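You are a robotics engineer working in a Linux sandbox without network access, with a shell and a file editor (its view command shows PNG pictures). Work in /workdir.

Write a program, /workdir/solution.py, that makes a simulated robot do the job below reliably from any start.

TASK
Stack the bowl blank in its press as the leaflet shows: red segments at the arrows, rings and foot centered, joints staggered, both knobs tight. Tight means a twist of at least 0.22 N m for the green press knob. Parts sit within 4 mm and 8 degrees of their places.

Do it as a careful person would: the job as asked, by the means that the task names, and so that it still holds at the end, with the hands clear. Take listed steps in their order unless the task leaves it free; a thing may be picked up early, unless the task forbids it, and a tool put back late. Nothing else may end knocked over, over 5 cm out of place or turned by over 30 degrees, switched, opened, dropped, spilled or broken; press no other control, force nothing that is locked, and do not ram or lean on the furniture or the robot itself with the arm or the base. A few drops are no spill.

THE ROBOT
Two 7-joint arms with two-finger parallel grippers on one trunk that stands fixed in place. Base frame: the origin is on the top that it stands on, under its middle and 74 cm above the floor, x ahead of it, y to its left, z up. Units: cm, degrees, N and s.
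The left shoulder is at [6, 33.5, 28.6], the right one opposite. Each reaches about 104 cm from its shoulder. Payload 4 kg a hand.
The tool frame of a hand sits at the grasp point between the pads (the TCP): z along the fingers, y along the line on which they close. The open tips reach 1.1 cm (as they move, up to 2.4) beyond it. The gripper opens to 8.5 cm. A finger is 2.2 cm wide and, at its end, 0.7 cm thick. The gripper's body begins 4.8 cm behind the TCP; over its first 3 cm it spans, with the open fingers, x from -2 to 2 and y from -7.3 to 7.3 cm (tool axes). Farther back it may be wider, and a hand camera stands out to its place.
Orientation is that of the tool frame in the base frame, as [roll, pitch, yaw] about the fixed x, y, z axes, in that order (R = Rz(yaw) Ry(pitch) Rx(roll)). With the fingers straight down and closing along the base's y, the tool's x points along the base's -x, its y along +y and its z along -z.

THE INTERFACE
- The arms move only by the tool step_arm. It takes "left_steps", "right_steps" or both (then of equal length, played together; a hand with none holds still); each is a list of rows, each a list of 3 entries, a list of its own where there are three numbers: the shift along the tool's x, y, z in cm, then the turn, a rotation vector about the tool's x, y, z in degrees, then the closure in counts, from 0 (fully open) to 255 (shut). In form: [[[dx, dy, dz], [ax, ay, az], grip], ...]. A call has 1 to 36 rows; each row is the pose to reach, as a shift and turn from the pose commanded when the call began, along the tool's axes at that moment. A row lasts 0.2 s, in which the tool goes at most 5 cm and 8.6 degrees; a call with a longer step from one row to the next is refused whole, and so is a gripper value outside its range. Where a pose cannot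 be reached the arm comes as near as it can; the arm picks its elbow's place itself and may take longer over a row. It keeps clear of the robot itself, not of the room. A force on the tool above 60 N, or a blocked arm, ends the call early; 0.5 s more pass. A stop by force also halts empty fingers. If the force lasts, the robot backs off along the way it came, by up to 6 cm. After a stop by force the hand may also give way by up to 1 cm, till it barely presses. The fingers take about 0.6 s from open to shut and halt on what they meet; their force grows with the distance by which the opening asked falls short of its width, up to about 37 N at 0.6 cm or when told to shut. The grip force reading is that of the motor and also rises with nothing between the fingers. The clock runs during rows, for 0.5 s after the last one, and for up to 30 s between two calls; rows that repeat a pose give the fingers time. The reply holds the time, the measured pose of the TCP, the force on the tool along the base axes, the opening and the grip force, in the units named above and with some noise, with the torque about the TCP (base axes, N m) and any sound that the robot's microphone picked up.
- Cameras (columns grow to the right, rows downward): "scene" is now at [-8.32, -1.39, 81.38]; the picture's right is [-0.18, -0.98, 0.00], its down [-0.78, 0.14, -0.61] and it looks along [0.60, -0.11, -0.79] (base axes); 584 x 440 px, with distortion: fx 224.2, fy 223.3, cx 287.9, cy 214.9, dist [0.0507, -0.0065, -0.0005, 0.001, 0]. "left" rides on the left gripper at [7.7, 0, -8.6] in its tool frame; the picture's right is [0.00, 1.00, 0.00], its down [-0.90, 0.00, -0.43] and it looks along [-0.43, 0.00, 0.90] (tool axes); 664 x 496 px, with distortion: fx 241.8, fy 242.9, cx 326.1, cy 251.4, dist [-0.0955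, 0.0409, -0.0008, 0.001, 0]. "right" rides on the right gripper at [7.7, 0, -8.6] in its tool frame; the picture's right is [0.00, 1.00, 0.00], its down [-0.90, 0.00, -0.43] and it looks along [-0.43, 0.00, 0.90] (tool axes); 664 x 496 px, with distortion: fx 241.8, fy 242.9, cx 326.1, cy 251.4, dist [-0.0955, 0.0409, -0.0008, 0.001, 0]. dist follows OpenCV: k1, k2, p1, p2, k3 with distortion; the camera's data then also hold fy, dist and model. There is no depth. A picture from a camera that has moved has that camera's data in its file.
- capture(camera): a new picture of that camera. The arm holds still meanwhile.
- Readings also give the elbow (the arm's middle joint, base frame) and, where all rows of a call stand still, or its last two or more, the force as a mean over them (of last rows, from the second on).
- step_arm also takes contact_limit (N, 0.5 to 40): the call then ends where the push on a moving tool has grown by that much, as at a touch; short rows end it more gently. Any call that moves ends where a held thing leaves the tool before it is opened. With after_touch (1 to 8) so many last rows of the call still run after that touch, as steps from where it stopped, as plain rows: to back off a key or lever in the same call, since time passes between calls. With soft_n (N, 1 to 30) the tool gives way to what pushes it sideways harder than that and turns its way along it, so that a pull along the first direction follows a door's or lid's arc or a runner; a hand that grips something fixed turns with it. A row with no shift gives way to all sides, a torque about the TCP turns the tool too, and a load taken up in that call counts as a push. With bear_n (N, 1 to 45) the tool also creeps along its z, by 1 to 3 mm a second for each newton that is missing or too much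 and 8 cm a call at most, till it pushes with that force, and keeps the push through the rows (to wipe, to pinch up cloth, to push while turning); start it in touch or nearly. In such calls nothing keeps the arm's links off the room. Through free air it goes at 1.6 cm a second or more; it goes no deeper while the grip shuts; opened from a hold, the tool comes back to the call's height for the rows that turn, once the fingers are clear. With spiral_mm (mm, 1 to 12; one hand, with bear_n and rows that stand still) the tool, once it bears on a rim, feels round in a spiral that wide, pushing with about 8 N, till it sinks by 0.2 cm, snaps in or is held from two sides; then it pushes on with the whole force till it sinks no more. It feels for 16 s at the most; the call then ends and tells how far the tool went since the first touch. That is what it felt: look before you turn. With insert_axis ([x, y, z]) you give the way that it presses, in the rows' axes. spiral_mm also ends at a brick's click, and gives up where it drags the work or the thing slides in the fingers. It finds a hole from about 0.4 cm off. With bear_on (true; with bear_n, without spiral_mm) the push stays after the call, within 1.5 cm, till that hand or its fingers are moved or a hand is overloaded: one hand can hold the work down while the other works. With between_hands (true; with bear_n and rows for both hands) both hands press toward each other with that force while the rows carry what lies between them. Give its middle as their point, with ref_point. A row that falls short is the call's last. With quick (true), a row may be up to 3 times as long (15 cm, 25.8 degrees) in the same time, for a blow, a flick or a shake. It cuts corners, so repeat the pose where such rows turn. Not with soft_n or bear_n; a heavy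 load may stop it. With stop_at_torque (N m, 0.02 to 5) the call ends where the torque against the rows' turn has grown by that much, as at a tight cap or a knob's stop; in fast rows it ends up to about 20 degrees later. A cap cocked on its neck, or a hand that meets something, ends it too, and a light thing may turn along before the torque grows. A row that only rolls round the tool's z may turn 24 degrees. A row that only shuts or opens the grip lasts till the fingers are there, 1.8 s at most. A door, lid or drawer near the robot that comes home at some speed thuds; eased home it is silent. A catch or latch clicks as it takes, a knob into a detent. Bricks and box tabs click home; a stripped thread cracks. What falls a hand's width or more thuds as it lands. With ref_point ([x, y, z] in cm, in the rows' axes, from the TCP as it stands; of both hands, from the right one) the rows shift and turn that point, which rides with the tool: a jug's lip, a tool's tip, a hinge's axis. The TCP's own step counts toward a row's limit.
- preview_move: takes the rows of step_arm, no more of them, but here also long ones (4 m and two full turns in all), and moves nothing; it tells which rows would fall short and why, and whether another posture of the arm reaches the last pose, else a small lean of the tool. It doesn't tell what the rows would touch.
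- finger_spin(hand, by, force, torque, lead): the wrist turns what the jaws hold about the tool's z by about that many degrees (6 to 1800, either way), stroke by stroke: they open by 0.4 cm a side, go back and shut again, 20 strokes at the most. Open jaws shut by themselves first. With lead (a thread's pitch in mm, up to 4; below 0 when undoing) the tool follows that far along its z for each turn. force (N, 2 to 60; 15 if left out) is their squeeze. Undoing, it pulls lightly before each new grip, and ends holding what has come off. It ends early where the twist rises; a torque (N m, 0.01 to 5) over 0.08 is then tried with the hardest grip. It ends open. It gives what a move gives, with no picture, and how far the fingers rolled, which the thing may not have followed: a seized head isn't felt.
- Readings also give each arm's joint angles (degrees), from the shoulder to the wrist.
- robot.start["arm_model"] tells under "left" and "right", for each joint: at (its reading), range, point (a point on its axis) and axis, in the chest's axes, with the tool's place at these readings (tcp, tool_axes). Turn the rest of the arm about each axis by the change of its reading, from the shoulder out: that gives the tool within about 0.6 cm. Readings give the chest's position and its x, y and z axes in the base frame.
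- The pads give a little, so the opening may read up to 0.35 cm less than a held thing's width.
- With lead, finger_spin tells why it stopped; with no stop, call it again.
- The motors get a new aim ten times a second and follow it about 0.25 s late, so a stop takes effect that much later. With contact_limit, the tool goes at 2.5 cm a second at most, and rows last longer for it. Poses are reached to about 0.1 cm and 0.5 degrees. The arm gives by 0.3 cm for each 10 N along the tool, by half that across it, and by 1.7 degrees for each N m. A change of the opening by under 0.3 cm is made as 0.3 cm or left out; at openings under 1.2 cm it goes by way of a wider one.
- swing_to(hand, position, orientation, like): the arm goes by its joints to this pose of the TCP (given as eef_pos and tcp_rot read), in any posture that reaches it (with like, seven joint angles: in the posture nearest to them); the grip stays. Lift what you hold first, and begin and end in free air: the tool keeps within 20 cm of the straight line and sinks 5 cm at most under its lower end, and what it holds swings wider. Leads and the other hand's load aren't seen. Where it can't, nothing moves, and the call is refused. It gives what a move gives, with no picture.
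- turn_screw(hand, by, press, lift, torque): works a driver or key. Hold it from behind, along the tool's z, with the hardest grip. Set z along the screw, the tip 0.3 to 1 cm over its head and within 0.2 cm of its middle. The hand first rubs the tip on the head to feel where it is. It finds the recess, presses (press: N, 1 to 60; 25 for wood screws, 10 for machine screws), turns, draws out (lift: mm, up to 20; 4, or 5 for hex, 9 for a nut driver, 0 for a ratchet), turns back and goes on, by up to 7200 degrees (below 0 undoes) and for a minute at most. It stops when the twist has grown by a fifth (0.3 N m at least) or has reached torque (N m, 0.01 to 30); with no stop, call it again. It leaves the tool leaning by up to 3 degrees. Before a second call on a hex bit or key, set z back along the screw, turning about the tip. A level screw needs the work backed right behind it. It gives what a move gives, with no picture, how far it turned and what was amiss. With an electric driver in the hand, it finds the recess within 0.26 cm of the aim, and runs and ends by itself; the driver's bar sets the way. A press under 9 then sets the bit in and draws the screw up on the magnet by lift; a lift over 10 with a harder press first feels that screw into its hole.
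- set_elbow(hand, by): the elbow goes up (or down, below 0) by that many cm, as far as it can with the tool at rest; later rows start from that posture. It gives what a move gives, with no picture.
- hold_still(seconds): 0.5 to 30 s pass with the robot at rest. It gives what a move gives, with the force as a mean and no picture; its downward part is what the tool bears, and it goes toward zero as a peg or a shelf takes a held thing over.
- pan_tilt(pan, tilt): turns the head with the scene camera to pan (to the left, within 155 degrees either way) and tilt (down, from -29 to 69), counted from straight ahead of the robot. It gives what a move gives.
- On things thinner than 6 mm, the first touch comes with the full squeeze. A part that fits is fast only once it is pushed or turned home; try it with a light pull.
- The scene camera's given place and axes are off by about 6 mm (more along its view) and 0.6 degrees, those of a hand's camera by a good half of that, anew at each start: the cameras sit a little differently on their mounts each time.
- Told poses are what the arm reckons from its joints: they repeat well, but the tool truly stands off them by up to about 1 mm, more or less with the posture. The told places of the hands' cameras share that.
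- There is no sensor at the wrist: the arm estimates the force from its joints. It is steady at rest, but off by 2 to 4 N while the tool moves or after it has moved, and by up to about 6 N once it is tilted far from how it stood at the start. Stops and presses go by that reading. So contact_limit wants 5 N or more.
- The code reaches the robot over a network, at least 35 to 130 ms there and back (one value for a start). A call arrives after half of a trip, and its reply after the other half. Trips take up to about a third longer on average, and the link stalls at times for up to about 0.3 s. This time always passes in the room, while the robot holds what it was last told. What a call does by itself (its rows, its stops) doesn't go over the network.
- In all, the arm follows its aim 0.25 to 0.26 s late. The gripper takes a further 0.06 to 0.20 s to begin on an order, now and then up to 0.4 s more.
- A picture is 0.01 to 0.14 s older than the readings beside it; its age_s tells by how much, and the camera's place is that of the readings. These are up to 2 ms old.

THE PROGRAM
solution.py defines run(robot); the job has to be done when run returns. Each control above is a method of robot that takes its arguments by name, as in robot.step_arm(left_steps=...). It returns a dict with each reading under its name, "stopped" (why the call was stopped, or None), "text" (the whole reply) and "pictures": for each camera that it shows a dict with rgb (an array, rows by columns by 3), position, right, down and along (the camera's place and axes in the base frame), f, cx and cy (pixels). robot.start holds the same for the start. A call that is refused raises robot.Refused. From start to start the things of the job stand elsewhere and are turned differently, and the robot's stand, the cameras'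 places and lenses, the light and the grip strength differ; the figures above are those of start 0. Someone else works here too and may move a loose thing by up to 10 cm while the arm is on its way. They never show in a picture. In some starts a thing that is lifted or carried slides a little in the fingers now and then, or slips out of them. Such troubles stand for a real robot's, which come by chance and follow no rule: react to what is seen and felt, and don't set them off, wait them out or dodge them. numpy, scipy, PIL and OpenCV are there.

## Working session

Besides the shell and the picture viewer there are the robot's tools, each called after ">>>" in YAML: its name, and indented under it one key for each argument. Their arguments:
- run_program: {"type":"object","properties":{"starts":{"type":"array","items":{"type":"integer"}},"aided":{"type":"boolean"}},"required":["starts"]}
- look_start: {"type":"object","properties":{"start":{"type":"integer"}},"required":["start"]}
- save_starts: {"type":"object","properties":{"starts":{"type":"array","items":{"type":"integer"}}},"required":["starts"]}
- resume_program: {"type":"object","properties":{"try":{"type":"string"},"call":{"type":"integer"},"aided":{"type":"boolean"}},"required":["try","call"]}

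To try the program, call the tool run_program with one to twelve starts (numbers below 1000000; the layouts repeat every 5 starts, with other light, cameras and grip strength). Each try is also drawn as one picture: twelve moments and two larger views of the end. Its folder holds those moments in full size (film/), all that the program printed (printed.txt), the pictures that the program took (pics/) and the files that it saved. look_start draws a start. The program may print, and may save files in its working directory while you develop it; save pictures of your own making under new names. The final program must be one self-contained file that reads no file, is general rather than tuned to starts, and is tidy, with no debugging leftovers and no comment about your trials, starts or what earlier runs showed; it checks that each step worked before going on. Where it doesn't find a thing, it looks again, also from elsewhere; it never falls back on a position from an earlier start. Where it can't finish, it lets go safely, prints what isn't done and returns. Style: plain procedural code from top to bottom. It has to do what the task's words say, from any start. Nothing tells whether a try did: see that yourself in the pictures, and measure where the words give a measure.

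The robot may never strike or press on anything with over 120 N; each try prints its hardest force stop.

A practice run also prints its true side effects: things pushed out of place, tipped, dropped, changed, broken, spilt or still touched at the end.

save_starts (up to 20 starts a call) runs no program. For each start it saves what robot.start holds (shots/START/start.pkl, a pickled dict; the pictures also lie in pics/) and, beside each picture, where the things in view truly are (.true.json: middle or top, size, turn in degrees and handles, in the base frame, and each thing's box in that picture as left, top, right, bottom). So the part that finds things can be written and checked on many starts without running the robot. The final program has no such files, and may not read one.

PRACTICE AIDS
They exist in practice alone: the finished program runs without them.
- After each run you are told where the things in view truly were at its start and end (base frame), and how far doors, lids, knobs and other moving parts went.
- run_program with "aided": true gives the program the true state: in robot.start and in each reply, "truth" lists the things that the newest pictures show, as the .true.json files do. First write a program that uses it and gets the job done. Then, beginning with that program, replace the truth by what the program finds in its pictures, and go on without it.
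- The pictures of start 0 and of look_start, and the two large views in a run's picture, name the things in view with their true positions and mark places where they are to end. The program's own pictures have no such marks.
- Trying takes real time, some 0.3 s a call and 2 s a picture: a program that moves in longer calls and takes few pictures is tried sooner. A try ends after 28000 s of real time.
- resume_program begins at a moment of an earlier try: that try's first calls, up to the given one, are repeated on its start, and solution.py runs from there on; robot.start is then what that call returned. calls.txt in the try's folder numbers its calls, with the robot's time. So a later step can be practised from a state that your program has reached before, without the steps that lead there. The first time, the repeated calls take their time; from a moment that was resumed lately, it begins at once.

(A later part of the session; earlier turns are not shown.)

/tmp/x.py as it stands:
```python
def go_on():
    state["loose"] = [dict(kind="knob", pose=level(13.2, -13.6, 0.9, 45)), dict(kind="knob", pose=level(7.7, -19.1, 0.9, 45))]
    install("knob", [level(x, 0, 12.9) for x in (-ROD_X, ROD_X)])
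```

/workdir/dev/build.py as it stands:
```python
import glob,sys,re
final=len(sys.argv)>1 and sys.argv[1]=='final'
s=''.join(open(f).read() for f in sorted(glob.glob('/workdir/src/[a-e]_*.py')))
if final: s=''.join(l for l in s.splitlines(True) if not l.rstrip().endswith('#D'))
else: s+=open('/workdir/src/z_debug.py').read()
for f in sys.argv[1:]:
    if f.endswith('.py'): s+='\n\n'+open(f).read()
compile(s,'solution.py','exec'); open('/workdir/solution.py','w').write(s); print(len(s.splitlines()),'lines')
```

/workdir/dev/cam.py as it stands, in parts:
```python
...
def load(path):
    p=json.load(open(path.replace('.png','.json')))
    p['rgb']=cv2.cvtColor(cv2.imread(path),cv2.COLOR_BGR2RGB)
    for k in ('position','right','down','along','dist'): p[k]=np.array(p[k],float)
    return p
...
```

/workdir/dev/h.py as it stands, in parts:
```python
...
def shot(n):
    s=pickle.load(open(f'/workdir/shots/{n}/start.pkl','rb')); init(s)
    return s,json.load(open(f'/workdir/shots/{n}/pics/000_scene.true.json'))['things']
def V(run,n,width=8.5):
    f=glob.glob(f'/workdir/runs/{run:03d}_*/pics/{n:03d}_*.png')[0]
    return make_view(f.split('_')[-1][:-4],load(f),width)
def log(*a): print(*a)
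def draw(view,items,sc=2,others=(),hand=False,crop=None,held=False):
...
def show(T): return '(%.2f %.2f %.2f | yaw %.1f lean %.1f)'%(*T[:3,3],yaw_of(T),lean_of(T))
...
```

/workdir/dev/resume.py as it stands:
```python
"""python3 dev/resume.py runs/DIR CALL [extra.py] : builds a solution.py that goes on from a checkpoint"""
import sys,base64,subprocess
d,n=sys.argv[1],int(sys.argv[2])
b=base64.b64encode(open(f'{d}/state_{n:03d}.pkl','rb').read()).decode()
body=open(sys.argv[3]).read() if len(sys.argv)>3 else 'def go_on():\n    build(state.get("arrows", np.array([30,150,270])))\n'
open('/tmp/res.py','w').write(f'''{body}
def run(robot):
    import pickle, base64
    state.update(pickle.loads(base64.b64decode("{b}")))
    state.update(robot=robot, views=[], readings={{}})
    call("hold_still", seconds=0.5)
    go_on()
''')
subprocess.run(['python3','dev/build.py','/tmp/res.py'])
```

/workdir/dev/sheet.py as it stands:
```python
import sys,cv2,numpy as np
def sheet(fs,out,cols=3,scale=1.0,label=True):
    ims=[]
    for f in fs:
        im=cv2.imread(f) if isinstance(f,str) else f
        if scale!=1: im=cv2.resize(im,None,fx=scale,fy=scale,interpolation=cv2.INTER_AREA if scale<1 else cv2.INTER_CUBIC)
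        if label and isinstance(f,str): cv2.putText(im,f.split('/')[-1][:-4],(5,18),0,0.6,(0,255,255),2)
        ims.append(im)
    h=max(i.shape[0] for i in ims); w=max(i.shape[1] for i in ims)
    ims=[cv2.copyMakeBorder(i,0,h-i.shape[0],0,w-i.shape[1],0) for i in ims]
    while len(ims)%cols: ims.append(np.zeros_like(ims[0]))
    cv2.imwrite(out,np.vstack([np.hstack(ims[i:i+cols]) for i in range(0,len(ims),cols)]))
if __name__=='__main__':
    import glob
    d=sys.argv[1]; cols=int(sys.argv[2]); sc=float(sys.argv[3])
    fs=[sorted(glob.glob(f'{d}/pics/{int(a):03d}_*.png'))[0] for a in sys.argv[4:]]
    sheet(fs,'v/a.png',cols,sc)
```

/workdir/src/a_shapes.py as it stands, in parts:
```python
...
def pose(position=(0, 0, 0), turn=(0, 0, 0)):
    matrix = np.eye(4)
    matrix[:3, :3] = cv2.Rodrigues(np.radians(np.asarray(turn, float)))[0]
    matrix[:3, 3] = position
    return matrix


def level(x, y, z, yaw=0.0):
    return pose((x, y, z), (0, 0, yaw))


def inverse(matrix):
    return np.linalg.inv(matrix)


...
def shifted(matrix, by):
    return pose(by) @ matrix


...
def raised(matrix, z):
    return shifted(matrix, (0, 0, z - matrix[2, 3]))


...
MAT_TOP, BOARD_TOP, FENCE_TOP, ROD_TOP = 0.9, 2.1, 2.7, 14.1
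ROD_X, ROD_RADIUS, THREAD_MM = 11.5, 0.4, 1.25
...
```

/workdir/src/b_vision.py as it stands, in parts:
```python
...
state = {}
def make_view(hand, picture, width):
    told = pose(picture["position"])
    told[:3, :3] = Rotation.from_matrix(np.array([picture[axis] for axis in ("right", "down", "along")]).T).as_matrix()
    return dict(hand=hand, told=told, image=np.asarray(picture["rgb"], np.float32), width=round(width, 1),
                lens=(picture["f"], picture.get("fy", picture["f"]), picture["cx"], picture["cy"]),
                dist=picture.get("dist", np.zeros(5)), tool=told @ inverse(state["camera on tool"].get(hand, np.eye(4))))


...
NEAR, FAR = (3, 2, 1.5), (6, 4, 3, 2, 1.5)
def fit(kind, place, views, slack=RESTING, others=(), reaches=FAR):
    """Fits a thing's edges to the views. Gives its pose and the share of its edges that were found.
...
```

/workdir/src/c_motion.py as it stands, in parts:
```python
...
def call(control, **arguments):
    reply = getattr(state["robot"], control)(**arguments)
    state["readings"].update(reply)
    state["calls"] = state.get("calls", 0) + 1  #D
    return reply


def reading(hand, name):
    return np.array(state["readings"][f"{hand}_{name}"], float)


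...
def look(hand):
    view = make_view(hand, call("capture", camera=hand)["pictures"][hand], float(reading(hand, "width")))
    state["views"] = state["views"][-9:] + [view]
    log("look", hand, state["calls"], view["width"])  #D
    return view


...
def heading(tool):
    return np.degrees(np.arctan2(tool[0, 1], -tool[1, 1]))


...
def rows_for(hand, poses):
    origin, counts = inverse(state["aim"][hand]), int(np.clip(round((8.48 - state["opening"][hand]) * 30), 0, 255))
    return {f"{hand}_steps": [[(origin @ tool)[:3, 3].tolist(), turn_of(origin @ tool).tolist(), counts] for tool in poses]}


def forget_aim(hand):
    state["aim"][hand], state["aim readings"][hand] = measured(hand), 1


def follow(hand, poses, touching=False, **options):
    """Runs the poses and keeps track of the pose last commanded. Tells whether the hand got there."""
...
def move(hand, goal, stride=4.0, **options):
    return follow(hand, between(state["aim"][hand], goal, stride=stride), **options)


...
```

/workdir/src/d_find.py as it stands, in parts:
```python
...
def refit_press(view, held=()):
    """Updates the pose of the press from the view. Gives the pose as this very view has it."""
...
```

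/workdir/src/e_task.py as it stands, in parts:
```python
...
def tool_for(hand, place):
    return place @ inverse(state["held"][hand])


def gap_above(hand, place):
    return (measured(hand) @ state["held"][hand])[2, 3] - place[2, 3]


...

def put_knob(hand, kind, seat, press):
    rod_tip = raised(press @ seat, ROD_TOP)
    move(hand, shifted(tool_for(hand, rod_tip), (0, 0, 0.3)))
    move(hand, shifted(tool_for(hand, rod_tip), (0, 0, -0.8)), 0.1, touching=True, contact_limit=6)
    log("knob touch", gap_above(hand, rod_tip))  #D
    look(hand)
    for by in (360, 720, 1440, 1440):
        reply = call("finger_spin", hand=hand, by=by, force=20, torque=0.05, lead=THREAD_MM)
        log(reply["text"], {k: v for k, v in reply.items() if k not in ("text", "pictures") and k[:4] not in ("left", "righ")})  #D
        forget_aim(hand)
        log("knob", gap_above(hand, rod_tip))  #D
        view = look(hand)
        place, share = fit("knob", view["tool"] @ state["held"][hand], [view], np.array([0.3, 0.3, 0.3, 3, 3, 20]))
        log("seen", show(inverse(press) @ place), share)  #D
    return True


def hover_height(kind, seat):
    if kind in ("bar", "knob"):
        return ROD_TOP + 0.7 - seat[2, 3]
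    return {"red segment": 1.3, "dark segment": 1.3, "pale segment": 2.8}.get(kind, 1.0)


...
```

```bash
cd /workdir && cut -c1-420 runs/010_start0/log.txt | grep -v "^right_\|^chest\|^head\|^left_elbow\|^time"; ls runs/010_start0/pics
```

```text
[346 596s] PLAN knob (7.70 -19.10 0.90 | yaw 45.0 lean 0.0) seat (11.50 0.00 12.90 | yaw 0.0 lean 0.0) ('left', 0, 0) cost 0.0 0.0
[347 601s]   move l [  7.7  -19.1    8.71] h45 err [-0.24 -0.04  3.67 -0.07  0.07 -0.2 ] F [-0.4  0.  -1.4] w 5.12 j [ 105.   41.   28.   87.  -22.   58. -116.] el 60.3   
[348 601s] PLAN knob (7.70 -19.10 0.90 | yaw 45.0 lean 0.0) seat (11.50 0.00 12.90 | yaw 0.0 lean 0.0) ('left', 0, 0) cost 0.0 0.0
[349 603s]   move l [  7.7  -19.1    8.71] h45 err [ 0.01  0.12 -0.06 -0.07  0.07 -0.2 ] F [-1.2 -1.3 -4.3] w 5.12 j [ 104.   44.   26.   89.  -23.   52. -114.] el 58.91   
[350 603s] look left 350 5.1
[350 603s] pick knob (7.65 -19.16 0.91 | yaw 45.0 lean 0.0) 0.93 moved [-0.05 -0.06  0.01]
[351 604s]   move l [  7.65 -19.16   7.21] h45 err [ 0.    0.04 -0.03 -0.07  0.07  0.25] F [-0.5 -1.9 -3.2] w 5.12 j [ 103.   45.   26.   90.  -23.   51. -114.] el 58.2   
[352 606s]   move l [  7.65 -19.16   4.81] h45 err [-0.08  0.05 -0.04 -0.    0.14  0.25] F [-1.4 -1.1 -1.8] w 5.12 j [ 103.   47.   25.   90.  -24.   48. -114.] el 57.01 {'contact_limit': 10}  
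[353 607s]   move l [  7.62 -19.14   4.8 ] h45 err [-0.03  0.03  0.   -0.07  0.02  0.17] F [-0.4 -0.8 -1.9] w 3.8 j [ 103.   47.   25.   90.  -24.   48. -114.] el 57.09   
[354 611s]   move l [48.72 12.17 21.  ] h48 err [ 0.04  0.06 -0.06  0.    0.    0.04] F [-1.8 -3.2 -2.8] w 3.8 j [ 50.  30.  37.  90. -19.  66. -56.] el 64.81   
[355 611s] look left 355 3.8
[355 611s] held knob (48.74 12.27 17.09 | yaw 47.9 lean 0.0) 0.89 change [-0.02 -0.07  0.  ] [ 0.03 -0.02 -0.02]
[355 611s] press (41.08 3.66 -0.02 | yaw 47.9 lean 0.0) 0.92
[356 612s]   move l [48.76 12.26 18.68] h48 err [-0.02  0.04 -0.04  0.14 -0.21 -0.  ] F [-0.8 -2.1 -1.1] w 3.8 j [ 49.  32.  36.  92. -20.  63. -55.] el 64.2   
[357 612s] look left 357 3.8
[357 612s] held knob (48.69 12.34 14.78 | yaw 48.0 lean 0.1) 0.87 change [-0. -0.  0.] [ 0.01 -0.02  0.03]
[357 612s] press (41.02 3.63 -0.03 | yaw 47.8 lean 0.1) 0.84
[358 613s]   move l [48.73 12.25 18.31] h48 err [-0.07  0.    0.01 -0.16 -0.1   0.06] F [-1.8 -1.  -2.7] w 3.8 j [ 49.  32.  36.  93. -21.  62. -55.] el 64.18   
[359 615s]   move l [48.73 12.25 17.21] h48 err [-0.06  0.02  0.79 -0.23 -0.04  0.06] F [-3.4 -2.3 -0.6] w 3.8 j [ 49.  32.  36.  93. -21.  62. -55.] el 64.1 {'contact_limit': 6} stopped in row 7 (left hand): the force on the tool changed by as much as was asked; the commanded pose now lies on the row's line, as far along as the tool got stopped in row 7 (left hand): the force on the tool changed by as much as was as
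[359 615s] knob touch -0.005112665964164265
[360 615s] look left 360 3.8
[361 639s] time: 638.9
left_eef_pos: [48.81, 12.21, 17.94]
left_tcp_rot: [179.9, 0.0, -132.0]
left_contact_force: [-1.2, -1.6, -2.1]
left_mean force: [-1.7, -1.65, -1.62]
left_ft_torque: [0.4, -0.16, 0.0]
left_width: 5.68
left_gripper_force: 0.1
left_joint angles: [5.6, 33.5, -32.0, 90.9, 19.5, 61.3, 89.3]
fingers rolled: 360.0
strokes: 3 {'stopped': None, 'time': 638.9, 'chest position': [-0.02, -0.0, 28.59], 'chest axes': [[1.0, 0.0, 0.0], [0.0, 1.0, 0.0], [0.0, 0.0, 1.0]], 'head pan, tilt': [-10.2, 52.6], 'fingers rolled': 360.0, 'strokes': 3}
[361 639s] knob -0.06544991185938365
[362 639s] look left 362 5.7
[362 639s] seen (11.70 0.15 13.98 | yaw -178.8 lean 2.7) 0.4166666666666667
[363 705s] time: 705.1
left_eef_pos: [48.77, 12.09, 17.77]
left_tcp_rot: [178.9, -0.4, -132.0]
left_contact_force: [-1.5, -1.2, -1.5]
left_mean force: [-1.59, -1.38, -1.48]
left_ft_torque: [0.41, -0.39, -0.06]
left_width: 5.68
left_gripper_force: 0.1
left_joint angles: [5.0, 34.8, -33.6, 89.7, 20.5, 62.9, 88.4]
fingers rolled: 720.0
strokes: 6 {'stopped': None, 'time': 705.1, 'chest position': [-0.02, -0.0, 28.59], 'chest axes': [[1.0, 0.0, 0.0], [0.0, 1.0, 0.0], [0.0, 0.0, 1.0]], 'head pan, tilt': [-10.2, 52.6], 'fingers rolled': 720.0, 'strokes': 6}
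[363 705s] knob -0.23357565876814412
[364 705s] look left 364 5.7
[364 705s] seen (11.19 0.06 13.69 | yaw -179.5 lean 5.5) 0.5795454545454546
[365 775s] time: 774.7
left_eef_pos: [48.83, 12.16, 17.56]
left_tcp_rot: [-179.3, -0.8, 127.6]
left_contact_force: [-2.7, -2.4, -2.0]
left_mean force: [-2.72, -2.41, -2.35]
left_ft_torque: [0.47, -0.45, 0.02]
left_width: 5.68
left_gripper_force: 0.1
left_joint angles: [-8.2, 45.0, -60.9, 89.5, 40.2, 71.0, 172.7]
fingers rolled: 641.0
strokes: 6 {'stopped': None, 'time': 774.7, 'chest position': [-0.02, -0.0, 28.59], 'chest axes': [[1.0, 0.0, 0.0], [0.0, 1.0, 0.0], [0.0, 0.0, 1.0]], 'head pan, tilt': [-10.2, 52.6], 'fingers rolled': 641.0, 'strokes': 6}
[365 775s] knob -0.4461607644464909
[366 775s] look left 366 5.7
[366 775s] seen (11.59 0.21 13.68 | yaw 79.2 lean 1.7) 0.3953488372093023
[367 843s] time: 843.0
left_eef_pos: [48.83, 12.16, 17.36]
left_tcp_rot: [-179.9, -0.4, 127.3]
left_contact_force: [-3.3, -2.8, -2.9]
left_mean force: [-3.19, -2.87, -2.81]
left_ft_torque: [0.61, -0.61, -0.07]
left_width: 5.68
left_gripper_force: 0.0
left_joint angles: [-8.0, 44.5, -60.3, 90.3, 40.4, 69.8, 172.7]
fingers rolled: 720.0
strokes: 5 {'stopped': None, 'time': 843.0, 'chest position': [-0.02, -0.0, 28.59], 'chest axes': [[1.0, 0.0, 0.0], [0.0, 1.0, 0.0], [0.0, 0.0, 1.0]], 'head pan, tilt': [-10.2, 52.6], 'fingers rolled': 720.0, 'strokes': 5}
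[367 843s] knob -0.6457927457520416
[368 843s] look left 368 5.7
[368 843s] seen (11.52 -0.07 13.49 | yaw 79.4 lean 2.8) 0.39285714285714285
[369 844s]   move l [48.83 12.16 17.36] h127 err [ 0.   -0.01  0.    0.   -0.   -0.  ] F [-3.3 -2.8 -2.8] w 4.48 j [ -8.  44. -60.  90.  40.  70. 173.] el 59.0   
[370 845s]   move l [48.83 12.16 21.36] h127 err [-0.04  0.03  0.06  0.   -0.   -0.  ] F [-3.6 -2.8 -2.6] w 4.48 j [-11.  46. -70.  87.  43.  78. 171.] el 58.4   
[371 845s] look left 371 4.5
[371 845s] press (41.02 3.72 -0.00 | yaw 47.9 lean 0.2) 0.98
[371 845s] PLACED knob 0.58 error [-0.01 -0.02 -0.02] [-0.16  1.02 11.42]
[372 845s]   preview left hand would fall short: row 7, 8, 9, 10 (row 7: joint 6, 7 at its end (1 is at the shoulder); short by 0.2 cm and 78.0 degrees; another posture of the arm reaches the last pose)
[374 845s] PLAN knob (13.20 -13.60 0.90 | yaw 165.0 lean 0.0) seat (-11.50 0.00 12.90 | yaw 180.0 lean 0.0) ('left', 0, 0) cost 0.1 0.2
[375 850s]   move l [ 13.2  -13.6    8.71] h165 err [-0.05  0.   -0.01  0.15  0.17 -0.1 ] F [-0.7 -2.1 -1.8] w 5.08 j [ 54.  46. -45.  98.  39.  54.  80.] el 58.0   
[376 850s] look left 376 5.1
[376 850s] pick knob (13.20 -13.54 0.91 | yaw 166.4 lean 0.0) 0.71 moved [-0.    0.06  0.01]
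[378 857s]   move l [41.02  3.72 22.  ] h-40 err [-0.01  0.08 -0.02 -0.14  0.12  0.03] F [-4.  -2.4 -0.5] w 5.08 j [ 36.  13.  -5. 113.   1.  34.  -0.] el 69.51   
[379 857s] look left 379 5.1
[380 858s]   move l [37.13 -0.85 22.  ] h-40 err [ 0.02 -0.03  0.01  0.07 -0.06  0.23] F [-0.9 -2.7 -2. ] w 5.08 j [ 46.  14.  -4. 112.   8.  35. -15.] el 69.39   
[381 858s] look left 381 5.1
[381 858s] found knob (13.17 -13.69 0.91 | yaw 45.5 lean 0.1) [0.97 1.  ]
[382 858s] PLAN knob (13.17 -13.69 0.90 | yaw -14.5 lean 0.0) seat (-11.50 0.00 12.90 | yaw -60.0 lean 0.0) ('left', 0, 0) cost 0.1 0.1
[383 863s]   move l [ 13.17 -13.69   8.71] h-15 err [-0.03 -0.01 -0.05  0.22  0.05 -0.07] F [-1.3 -0.5 -0.5] w 5.08 j [ 79.  37.  -4.  98.   3.  44. -69.] el 62.1   
[384 863s] look left 384 5.1
[384 863s] pick knob (13.18 -13.58 0.90 | yaw -15.1 lean 0.0) 0.94 moved [0.02 0.11 0.  ]
[385 864s]   move l [ 13.18 -13.58   7.21] h-15 err [ 0.01 -0.05 -0.06  0.   -0.   -0.02] F [-1.1 -2.1 -1.3] w 5.08 j [ 79.  39.  -4. 100.   3.  42. -69.] el 61.51   
[386 866s]   move l [ 13.18 -13.58   4.81] h-15 err [-0.02  0.03 -0.01  0.1  -0.03 -0.02] F [ 0.  -1.8 -2.3] w 5.08 j [ 79.  41.  -3. 100.   4.  39. -69.] el 60.28 {'contact_limit': 10}  
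[387 867s]   move l [ 13.18 -13.58   4.81] h-15 err [-0.01  0.03 -0.02  0.08 -0.02 -0.02] F [-0.3 -2.2 -2. ] w 3.8 j [ 79.  41.  -3. 100.   4.  39. -69.] el 60.28   
[388 870s]   move l [33.31 -4.82 21.  ] h-12 err [ 0.03  0.08  0.   -0.02 -0.1   0.11] F [-1.5 -0.9 -4. ] w 3.8 j [ 53.  26.  -1.  91.   1.  63. -42.] el 66.29   
[389 870s] look left 389 3.8
[389 870s] NOTE firm fit knob 0.7916666666666666
[389 870s] held knob (33.32 -4.68 17.14 | yaw -11.8 lean 0.7) 0.86 change [ 0.01 -0.07  0.03] [0.31 0.72 0.1 ]
[389 870s] press (41.06 3.76 -0.04 | yaw 47.9 lean 0.1) 1.00
[390 871s]   move l [33.31 -4.66 18.65] h-12 err [ 0.    0.02  0.01 -0.01  0.06  0.15] F [-1.8 -1.4 -2. ] w 3.8 j [ 53.  27.  -1.  94.   1.  58. -43.] el 66.01   
[391 871s] look left 391 3.8
[391 871s] held knob (33.30 -4.63 14.81 | yaw -11.8 lean 0.1) 0.90 change [-0.  0.  0.] [0.06 0.02 0.1 ]
[391 871s] press (41.05 3.75 -0.05 | yaw 47.9 lean 0.1) 0.98
[392 872s]   move l [33.33 -4.66 18.28] h-12 err [-0.06  0.    0.    0.07 -0.04 -0.22] F [-0.6 -3.4 -2. ] w 3.8 j [ 53.  28.  -1.  94.   1.  57. -42.] el 65.91   
[393 874s]   move l [33.33 -4.66 17.18] h-12 err [-0.08  0.03  0.79  0.07 -0.04 -0.22] F [-3.2 -2.6  0.1] w 3.8 j [ 53.  28.  -1.  95.   1.  57. -42.] el 65.8 {'contact_limit': 6} stopped in row 7 (left hand): the force on the tool changed by as much as was asked; the commanded pose now lies on the row's line, as far along as the tool got stopped in row 7 (left hand): the force on the tool changed by as much as was a
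[393 874s] knob touch -0.008044874727952234
[394 874s] look left 394 3.8
[395 898s] time: 898.4
left_eef_pos: [33.31, -4.58, 17.68]
left_tcp_rot: [-179.3, -0.7, -82.5]
left_contact_force: [-2.3, -1.0, -1.9]
left_mean force: [-2.27, -0.92, -1.92]
left_ft_torque: [0.18, -0.38, 0.02]
left_width: 0.0
left_gripper_force: 26.8
left_joint angles: [40.8, 29.5, -19.7, 94.7, 11.8, 56.9, 18.0]
heard: thud
fingers rolled: 250.0
strokes: 2
stopped: the grip shut on nothing {'stopped': 'the grip shut on nothing', 'time': 898.4, 'chest position': [-0.02, -0.0, 28.59], 'chest axes': [[1.0, 0.0, 0.0], [0.0, 1.0, 0.0], [0.0, 0.0, 1.0]], 'head pan, tilt': [-10.2, 52.6], 'heard': 'thud', 'fingers rolled': 250.0, 'strokes': 2}
[395 898s] knob -0.29905508954837856
[396 898s] look left 396 0.0
[396 898s] seen (-11.39 0.30 13.83 | yaw -124.2 lean 0.9) 0.4418604651162791
[397 900s] time: 900.5
left_eef_pos: [33.31, -4.59, 17.68]
left_tcp_rot: [-179.3, -0.7, -82.5]
left_contact_force: [-2.2, -1.0, -1.9]
left_mean force: [-2.29, -0.92, -1.92]
left_ft_torque: [0.18, -0.37, 0.02]
left_width: 0.0
left_gripper_force: 26.8
left_joint angles: [40.8, 29.5, -19.7, 94.7, 11.8, 56.9, 18.0]
fingers rolled: 0.0
strokes: 0
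stopped: the jaws are shut, and hold nothing {'stopped': 'the jaws are shut, and hold nothing', 'time': 900.5, 'chest position': [-0.02, -0.0, 28.59], 'chest axes': [[1.0, 0.0, 0.0], [0.0, 1.0, 0.0], [0.0, 0.0, 1.0]], 'head pan, tilt': [-10.2, 52.6], 'fingers rolled': 0.0, 'strokes': 0}
[397 900s] knob -0.29905508954837856
[398 900s] look left 398 0.0
[398 900s] seen (-11.40 0.13 13.91 | yaw -125.1 lean 1.4) 0.3953488372093023
[399 903s] time: 902.7
left_eef_pos: [33.31, -4.59, 17.68]
left_tcp_rot: [-179.4, -0.7, -82.5]
left_contact_force: [-2.3, -1.0, -1.9]
left_mean force: [-2.27, -0.93, -1.93]
left_ft_torque: [0.18, -0.39, 0.01]
left_width: 0.0
left_gripper_force: 26.2
left_joint angles: [40.8, 29.5, -19.7, 94.7, 11.8, 56.9, 18.0]
fingers rolled: 0.0
strokes: 0
stopped: the jaws are shut, and hold nothing {'stopped': 'the jaws are shut, and hold nothing', 'time': 902.7, 'chest position': [-0.02, -0.0, 28.59], 'chest axes': [[1.0, 0.0, 0.0], [0.0, 1.0, 0.0], [0.0, 0.0, 1.0]], 'head pan, tilt': [-10.2, 52.6], 'fingers rolled': 0.0, 'strokes': 0}
[399 903s] knob -0.299022331726972
[400 903s] look left 400 0.0
[400 903s] seen (-11.38 0.10 13.87 | yaw -131.8 lean 2.9) 0.36363636363636365
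[401 905s] time: 904.9
left_eef_pos: [33.32, -4.59, 17.68]
left_tcp_rot: [-179.3, -0.7, -82.5]
left_contact_force: [-2.3, -0.9, -1.9]
left_mean force: [-2.25, -0.91, -1.95]
left_ft_torque: [0.18, -0.38, 0.01]
left_width: 0.0
left_gripper_force: 26.5
left_joint angles: [40.8, 29.5, -19.7, 94.7, 11.8, 56.9, 18.0]
fingers rolled: 0.0
strokes: 0
stopped: the jaws are shut, and hold nothing {'stopped': 'the jaws are shut, and hold nothing', 'time': 904.9, 'chest position': [-0.02, -0.0, 28.59], 'chest axes': [[1.0, 0.0, 0.0], [0.0, 1.0, 0.0], [0.0, 0.0, 1.0]], 'head pan, tilt': [-10.2, 52.6], 'fingers rolled': 0.0, 'strokes': 0}
[401 905s] knob -0.29905508954837856
[402 905s] look left 402 0.0
[402 905s] seen (-11.40 0.23 13.91 | yaw -128.7 lean 1.3) 0.2926829268292683
[403 906s]   move l [33.32 -4.59 17.68] h-82 err [ 0.    0.01 -0.01 -0.   -0.    0.  ] F [-2.2 -0.8 -1.9] w 4.44 j [ 41.  30. -20.  95.  12.  57.  18.] el 65.29   
[404 907s]   move l [33.32 -4.59 21.68] h-82 err [-0.07 -0.02  0.03 -0.   -0.    0.  ] F [-1.  -2.4 -2.7] w 4.44 j [ 40.  27. -20.  91.  10.  63.  19.] el 66.2   
[405 907s] look left 405 4.4
[405 907s] press (41.02 3.70 -0.06 | yaw 47.9 lean 0.2) 0.95
[405 907s] PLACED knob 0.30 error [ 0.02 -0.02 -0.08] [-1.16 -0.42  1.79]
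386_left.json
386_left.png
393_left.json
393_left.png
398_left.json
398_left.png
400_left.json
400_left.png
403_left.json
403_left.png
406_left.json
406_left.png
409_left.json
409_left.png
412_left.json
412_left.png
415_left.json
415_left.png
418_left.json
418_left.png
423_left.json
423_left.png
426_left.json
426_left.png
428_left.json
428_left.png
431_left.json
431_left.png
436_left.json
436_left.png
438_left.json
438_left.png
441_left.json
441_left.png
444_left.json
444_left.png
446_left.json
446_left.png
448_left.json
448_left.png
450_left.json
450_left.png
453_left.json
453_left.png
```

```bash
cd /workdir && python3 - <<'E'
import cv2,sys
sys.path.insert(0,'dev')
from sheet import sheet
ims=[]
for n in (398,400,403,406,409,412,415,418,438,441,444,453):
    im=cv2.imread(f'runs/010_start0/pics/{n}_left.png')[170:400,200:460]
    im=cv2.resize(im,None,fx=1.5,fy=1.5,interpolation=cv2.INTER_CUBIC); cv2.putText(im,str(n),(5,18),0,0.6,(0,255,255),2); ims.append(im)
sheet(ims,'v/a.png',4)
E
```

```text
(no output)
```

View /workdir/v/a.png

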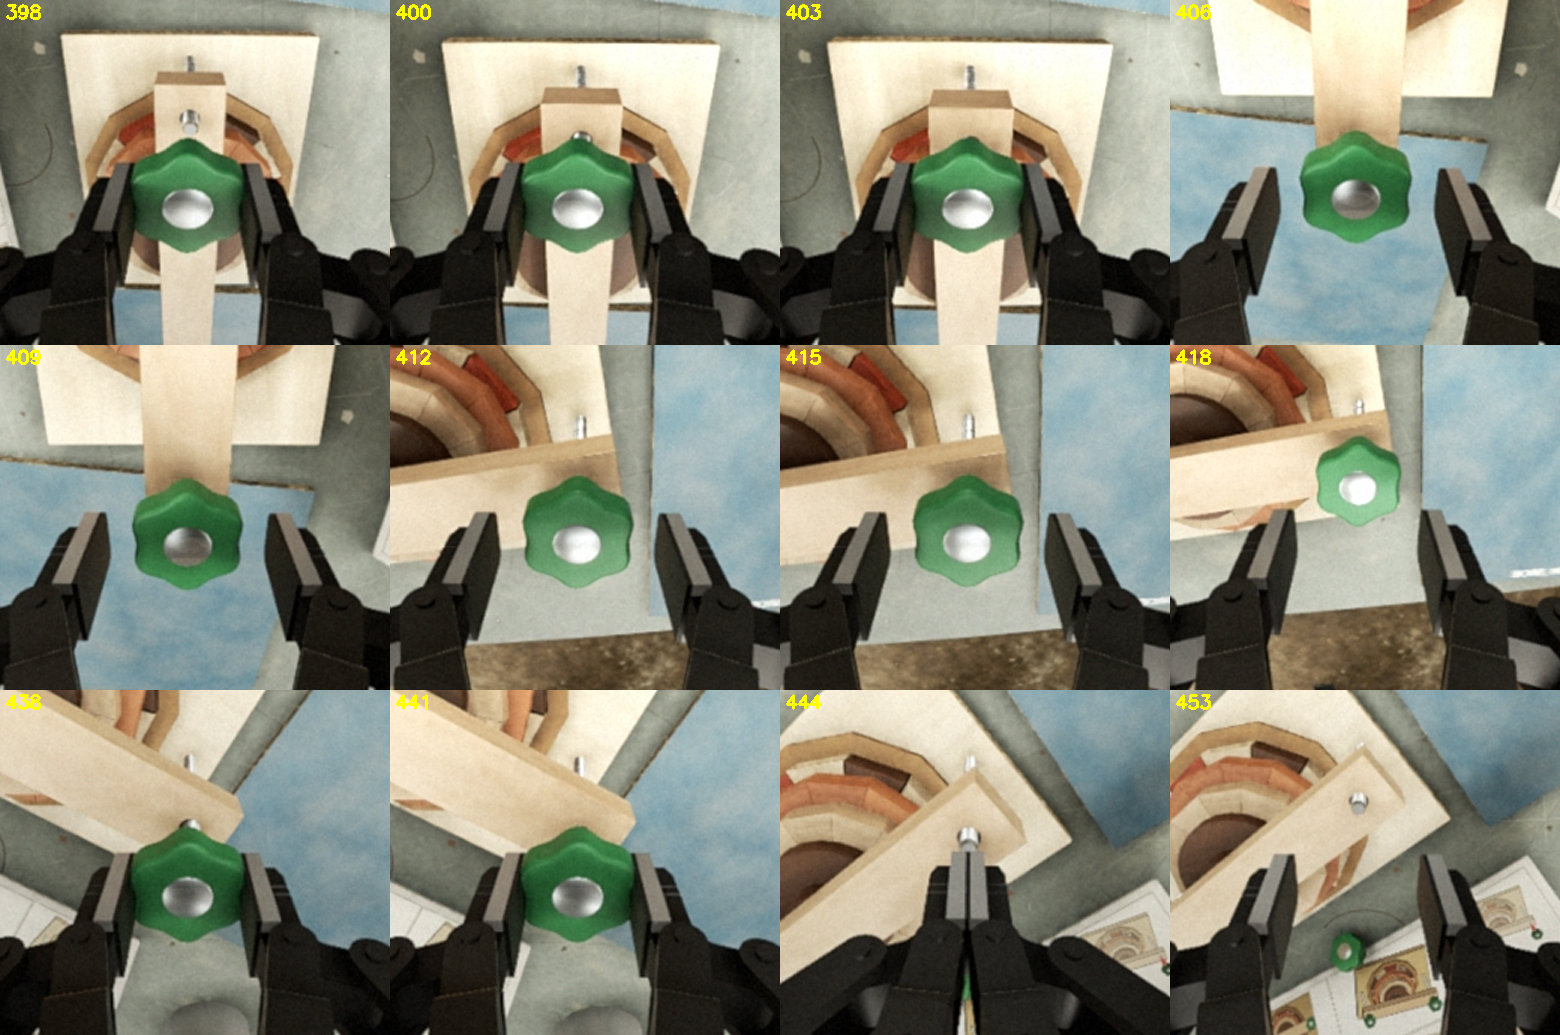

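```bash
cd /workdir/dev && cat > k3.py <<'E'
from h import *
s,_=shot(0)
st=pickle.load(open('/workdir/runs/009_start0/state_344.pkl','rb'))
state['mount']=st['mount']; state['tint']=st['tint']; P=st['press']
stack=[(k,P@p) for k,p in st['stack']]
ims=[]
for n,w,x in ((398,3.8,1),(400,3.8,1),(403,3.8,1),(406,5.7,1),(409,5.7,1),(412,5.7,1),(415,5.7,1),(418,4.5,1),(436,3.8,-1),(438,3.8,-1),(441,3.8,-1)):
    v=V(10,n,w)
    P2,sp=fit('press',P,[v],np.array([1,1,.1,.3,.3,5]),stack)
    B,sb=fit('bar',P2@level(0,0,10.7),[v],np.array([.3,.3,.05,.3,.3,1]),[('knob',P2@level(11.5*x,0,13.5))],NEAR)
    best=max((fit('knob',P2@level(11.5*x,0,z,y),[v],np.array([.3,.3,.3,1,1,20])) for y in range(0,60,20) for z in (12.9,13.3,13.7,14.1,14.7,17)),key=lambda f:f[1])
    print(n,show(inverse(P2)@best[0]),'%.2f'%best[1],'press',show(P2),'%.2f'%sp,'bar',show(inverse(P2)@B),'%.2f'%sb, 'tool',show(inverse(P2)@v['tool']))
    ims.append(cv2.resize(draw(v,[('knob',best[0])],4,crop=15),(330,330)))
sheet(ims,'/workdir/v/a.png',4)
E
python3 k3.py
```

```text
398 (11.53 0.09 17.13 | yaw 0.0 lean 0.1) 0.89 press (41.08 3.66 -0.02 | yaw 47.9 lean 0.0) 0.92 bar (-0.02 0.05 10.71 | yaw -0.2 lean 0.0) 0.88 tool (11.54 0.17 21.02 | yaw 0.1 lean 179.9)
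400 (11.59 0.16 14.85 | yaw 0.3 lean 0.3) 0.87 press (41.02 3.63 -0.03 | yaw 47.8 lean 0.1) 0.84 bar (-0.02 0.06 10.71 | yaw -0.2 lean 0.1) 0.91 tool (11.59 0.24 18.74 | yaw 0.1 lean 179.8)
403 (11.51 0.13 14.21 | yaw -0.1 lean 0.1) 0.82 press (41.02 3.64 -0.04 | yaw 47.8 lean 0.1) 0.90 bar (-0.04 0.06 10.71 | yaw -0.2 lean 0.0) 0.94 tool (11.52 0.21 18.08 | yaw 0.1 lean 179.7)
406 (11.54 0.01 13.72 | yaw 0.7 lean 0.2) 0.93 press (40.98 3.57 -0.03 | yaw 47.9 lean 0.1) 0.96 bar (0.00 0.08 10.72 | yaw -0.3 lean 0.0) 0.84 tool (11.63 -0.01 17.99 | yaw -179.8 lean 179.9)
409 (11.52 0.01 13.50 | yaw 60.1 lean 0.3) 0.92 press (41.00 3.63 -0.01 | yaw 47.9 lean 0.1) 0.98 bar (-0.00 0.07 10.72 | yaw -0.1 lean 0.0) 0.79 tool (11.48 -0.08 17.83 | yaw -179.9 lean 178.9)
412 (11.58 0.00 13.19 | yaw 19.0 lean 0.3) 0.83 press (41.01 3.68 0.02 | yaw 47.9 lean 0.1) 0.96 bar (0.05 0.03 10.72 | yaw -0.2 lean 0.2) 0.91 tool (11.52 -0.03 17.54 | yaw 79.7 lean 179.0)
415 (11.57 0.02 12.98 | yaw 19.1 lean 0.2) 0.80 press (41.03 3.70 -0.00 | yaw 47.9 lean 0.2) 0.93 bar (0.04 0.03 10.72 | yaw -0.2 lean 0.2) 0.91 tool (11.49 -0.02 17.37 | yaw 79.4 lean 179.7)
418 (11.59 0.07 13.05 | yaw 18.6 lean 0.5) 0.86 press (41.02 3.72 -0.00 | yaw 47.9 lean 0.1) 0.95 bar (0.06 0.04 10.73 | yaw -0.1 lean 0.3) 0.91 tool (11.50 0.03 21.42 | yaw 79.4 lean 179.7)
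436 (-11.45 0.05 17.19 | yaw 0.5 lean 0.5) 0.84 press (41.06 3.75 -0.04 | yaw 48.0 lean 0.1) 0.99 bar (-0.01 0.07 10.71 | yaw -0.2 lean 0.1) 0.92 tool (-11.42 0.12 21.05 | yaw -59.9 lean 179.9)
438 (-11.44 0.14 14.83 | yaw 0.8 lean 0.4) 0.82 press (41.05 3.75 -0.05 | yaw 47.9 lean 0.1) 0.99 bar (-0.04 0.09 10.71 | yaw -0.1 lean 0.0) 0.92 tool (-11.41 0.23 18.71 | yaw -59.9 lean 179.3)
441 (-11.43 0.13 14.19 | yaw 0.1 lean 0.2) 0.85 press (41.06 3.72 -0.05 | yaw 47.9 lean 0.1) 0.93 bar (-0.03 0.08 10.71 | yaw -0.1 lean 0.1) 0.91 tool (-11.40 0.24 18.04 | yaw -60.4 lean 179.3)
```

```bash
cd /workdir/dev && cat > k4.py <<'E'
from h import *
import re
s,_=shot(0)
print(state['camera on tool']['left'].round(3), s['left_eef_pos'], s['left_tcp_rot'])
print(json.load(open('/workdir/runs/010_start0/pics/398_left.json')))
L=open('/workdir/runs/010_start0/log.txt').read().splitlines()
pics=sorted(int(os.path.basename(f)[:3]) for f in glob.glob('/workdir/runs/010_start0/pics/*_left.png'))
pics=[p for p in pics if p>=393]; print(pics)
last=None;k=0
for l in L:
    m=re.search(r'move l \[(.*?)\] h(\S+) err \[(.*?)\]',l)
    if m: a=np.array(m[1].split(),float); e=np.array(m[3].split(),float); last=a+e[:3]
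    m=re.search(r'left_eef_pos: \[(.*?)\]',l)
    if m: last=np.array(m[1].split(','),float)
    if 'look left' in l:
        v=V(10,pics[k]); d=v['tool'][:3,3]-last; print(pics[k],l[:12],last,d,v['tool'][:3,:3].T@d, round(heading(v['tool']))); k+=1
E
python3 k4.py
```

```text
[[ 0.   -0.9  -0.43  7.68]
 [ 1.    0.    0.    0.04]
 [-0.   -0.43  0.9  -8.57]
 [ 0.    0.    0.    1.  ]] [43.92, 13.47, 32.77] [-179.9, 0.0, -180.0]
{'position': [53.87, 18.01, 29.57], 'right': [0.7429, -0.6695, 0.0007], 'down': [-0.6048, -0.6707, 0.4294], 'along': [-0.287, -0.3194, -0.9032], 'f': 241.8, 'cx': 326.1, 'cy': 251.4, 'fy': 242.9, 'dist': [-0.0955, 0.0409, -0.0008, 0.001, 0], 'model': 'radial', 'age_s': 0.055}
[393, 398, 400, 403, 406, 409, 412, 415, 418, 423, 426, 428, 431, 436, 438, 441, 444, 446, 448, 450, 453]
393 [350 603s] l [  7.71 -18.98   8.65] [-0.09  0.01  0.03] [-0.06 -0.07 -0.03] 45
398 [355 611s] l [48.76 12.23 20.94] [-0.06  0.11  0.06] [ 0.04 -0.12 -0.06] 48
400 [357 612s] l [48.74 12.3  18.64] [-0.09  0.1   0.04] [ 0.02 -0.13 -0.04] 48
403 [360 615s] l [48.67 12.27 18.  ] [-0.05  0.07  0.02] [ 0.02 -0.08 -0.02] 48
406 [362 639s] l [48.81 12.21 17.94] [-0.02  0.01  0.01] [ 0.01  0.02 -0.01] -132
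409 [364 705s] l [48.77 12.09 17.77] [0.01 0.03 0.03] [-0.03  0.02 -0.03] -132
412 [366 775s] l [48.83 12.16 17.56] [-0.06  0.01  0.01] [ 0.04 -0.04 -0.01] 128
415 [368 843s] l [48.83 12.16 17.36] [-0.05  0.01  0.01] [ 0.04 -0.04 -0.01] 127
418 [371 845s] l [48.79 12.19 21.42] [-0.05  0.04  0.  ] [ 0.06 -0.02 -0.  ] 127
423 [376 850s] l [ 13.15 -13.6    8.7 ] [-0.04  0.02 -0.01] [0.04 0.01 0.01] 165
426 [379 857s] l [41.01  3.8  21.98] [-0.02  0.1   0.03] [-0.07 -0.06 -0.05] -40
428 [381 858s] l [37.15 -0.88 22.01] [0.   0.12 0.  ] [-0.07 -0.09 -0.03] -40
431 [384 863s] l [ 13.14 -13.7    8.66] [0.   0.11 0.04] [-0.03 -0.11 -0.04] -15
436 [389 870s] l [33.34 -4.74 21.  ] [-0.02  0.12  0.02] [-0.05 -0.12 -0.02] -12
438 [391 871s] l [33.31 -4.64 18.66] [-0.04  0.11  0.03] [-0.07 -0.09 -0.03] -12
441 [394 874s] l [33.25 -4.63 17.97] [0.01 0.09 0.04] [-0.01 -0.09 -0.04] -12
444 [396 898s] l [33.31 -4.58 17.68] [-0.    0.06  0.05] [-0.06 -0.01 -0.05] -82
446 [398 900s] l [33.31 -4.59 17.68] [-0.    0.07  0.05] [-0.07 -0.01 -0.05] -82
448 [400 903s] l [33.31 -4.59 17.68] [-0.    0.07  0.05] [-0.07 -0.01 -0.05] -82
450 [402 905s] l [33.32 -4.59 17.68] [-0.01  0.07  0.05] [-0.07  0.   -0.05] -82
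453 [405 907s] l [33.25 -4.61 21.71] [ 0.01  0.04 -0.03] [-0.04 -0.01  0.03] -82
```

```bash
cd /workdir && python3 - <<'E'
p='src/c_motion.py'; s=open(p).read()
s=s.replace('''    view = make_view(hand, call("capture", camera=hand)["pictures"][hand], float(reading(hand, "width")))
''','''    """A new view, placed so that it agrees with the reading of the tool."""
    view = make_view(hand, call("capture", camera=hand)["pictures"][hand], float(reading(hand, "width")))
    offset = reading(hand, "eef_pos") - view["tool"][:3, 3]
    view["told"], view["tool"] = shifted(view["told"], offset), shifted(view["tool"], offset)
    log("offset", offset)  #D
''')
open(p,'w').write(s)
p='src/e_task.py'; s=open(p).read()
old=s[s.index("def put_knob("):s.index("def hover_height")]
new='''def knob_seen(hand, seat):
    view = look(hand)
    press = refit_press(view)
    fits = [fit("knob", press @ raised(seat, z) @ level(0, 0, 0, yaw), [view], np.array([0.3, 0.3, 0.3, 1, 1, 20]))
            for z in (12.9, 13.4, 13.9) for yaw in (0, 20, 40)]
    place, share = max(fits, key=lambda f: f[1])
    log("seen", show(inverse(press) @ place), share)  #D


def brief(reply):
    return {k: v for k, v in reply.items() if k not in ("text", "pictures") and k[:4] not in ("righ", "ches", "head")}


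def put_knob(hand, kind, seat, press):
    rod_tip = raised(press @ seat, ROD_TOP)
    move(hand, shifted(tool_for(hand, rod_tip), (0, 0, 0.3)))
    move(hand, shifted(tool_for(hand, rod_tip), (0, 0, -0.8)), 0.1, touching=True, contact_limit=6)
    log("knob touch", gap_above(hand, rod_tip))  #D
    knob_seen(hand, seat)
    if gap_above(hand, rod_tip) > -0.18:
        reply = call("step_arm", **rows_for(hand, [state["aim"][hand]] * 2), bear_n=8, spiral_mm=3)
        log(brief(reply))
        forget_aim(hand)
        log("knob spiral", gap_above(hand, rod_tip))  #D
        knob_seen(hand, seat)
    follow(hand, [state["aim"][hand] @ pose(turn=(0, 0, a)) for a in range(10, 151, 10)], touching=True, bear_n=5)
    forget_aim(hand)
    log("knob turned", gap_above(hand, rod_tip))  #D
    knob_seen(hand, seat)
    here = state["aim"][hand]
    move(hand, shifted(here, (0, 0, 0.5)), 0.05, touching=True, contact_limit=6)
    log("knob pulled", gap_above(hand, rod_tip))  #D
    move(hand, here, touching=True)
    for by in range(6):
        reply = call("finger_spin", hand=hand, by=720, force=20, torque=0.05, lead=THREAD_MM)
        log(brief(reply))  #D
        forget_aim(hand)
        log("knob", gap_above(hand, rod_tip))  #D
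        knob_seen(hand, seat)
        if reply["stopped"]:
            break
    return True


'''
s=s.replace(old,new); open(p,'w').write(s)
E
python3 dev/resume.py runs/009_start0 344 /tmp/x.py
```

```text
1162 lines
```

>>> resume_program:
  try: "009_start0"
  call: 344

```text
start 0: the program ran to its end; ended at 1019 s after 55 calls; force stops 0; side effects: none; picture: runs/011_start0/film.png
truly, at the start (base frame, cm): bowl press middle [41.1, 3.7, 7.1], turned 48.0 degrees; red segment middle [23.1, -25.6, 2.0], turned 135.0 degrees; pale segment middle [23.0, -35.0, 2.0], turned -42.0 degrees; dark segment middle [18.4, -20.9, 2.0], turned 139.0 degrees; pale segment middle [37.2, -20.8, 2.0], turned 138.0 degrees; red segment middle [27.9, -11.5, 2.0], turned 136.0 degrees; pale segment middle [27.8, -20.9, 2.0], turned -47.0 degrees; dark segment middle [27.7, -30.3, 2.0], turned 131.0 degrees; pale segment middle [13.6, -25.7, 2.0], turned -49.0 degrees; red segment middle [32.5, -25.5, 2.0], turned -47.0 degrees; pale segment middle [23.1, -16.2, 2.0], turned -44.0 degrees; dark segment middle [32.5, -16.1, 2.0], turned 138.0 degrees; pale segment middle [18.3, -30.3, 2.0], turned -41.0 degrees; large glued ring middle [67.0, 13.2, 1.8], turned 42.0 degrees; small glued ring middle [56.3, 25.3, 1.8], turned 52.0 degrees; bowl foot middle [20.2, -6.7, 2.3], turned 45.0 degrees
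truly, at the end (base frame, cm): bowl press middle [41.0, 3.7, 7.1], turned 47.0 degrees; red segment middle [34.7, 1.8, 3.2], turned -162.0 degrees; pale segment middle [36.4, -1.1, 3.2], turned -132.0 degrees; dark segment middle [39.6, -2.7, 3.2], turned -103.0 degrees; pale segment middle [34.5, 5.2, 3.2], turned 168.0 degrees; pale segment middle [47.4, 2.3, 3.2], turned -12.0 degrees; dark segment middle [47.2, 5.7, 3.2], turned 17.0 degrees; red segment middle [45.9, -0.8, 3.2], turned -43.0 degrees; pale segment middle [43.0, -2.7, 3.2], turned -73.0 degrees; dark segment middle [36.1, 8.2, 3.2], turned 138.0 degrees; large glued ring middle [41.0, 3.7, 5.2], turned 32.0 degrees; small glued ring middle [40.8, 3.8, 7.0], turned 47.0 degrees; bowl foot middle [41.0, 3.8, 9.3], turned 25.0 degrees; press bar middle [41.0, 3.7, 11.8], turned -132.0 degrees; green press knob middle [48.7, 12.2, 14.9], turned 175.0 degrees; green press knob middle [33.2, -4.8, 14.3], turned 174.0 degrees
NOTE firm fit knob 0.8
PLACED knob 0.69 error [ 0.18 -0.06  0.48] [-1.88 -2.39  5.97]
NOTE firm fit knob 0.684931506849315
PLACED knob 0.95 error [ 0.02  0.01 -0.02] [ 0.44 -0.53  5.95]
```

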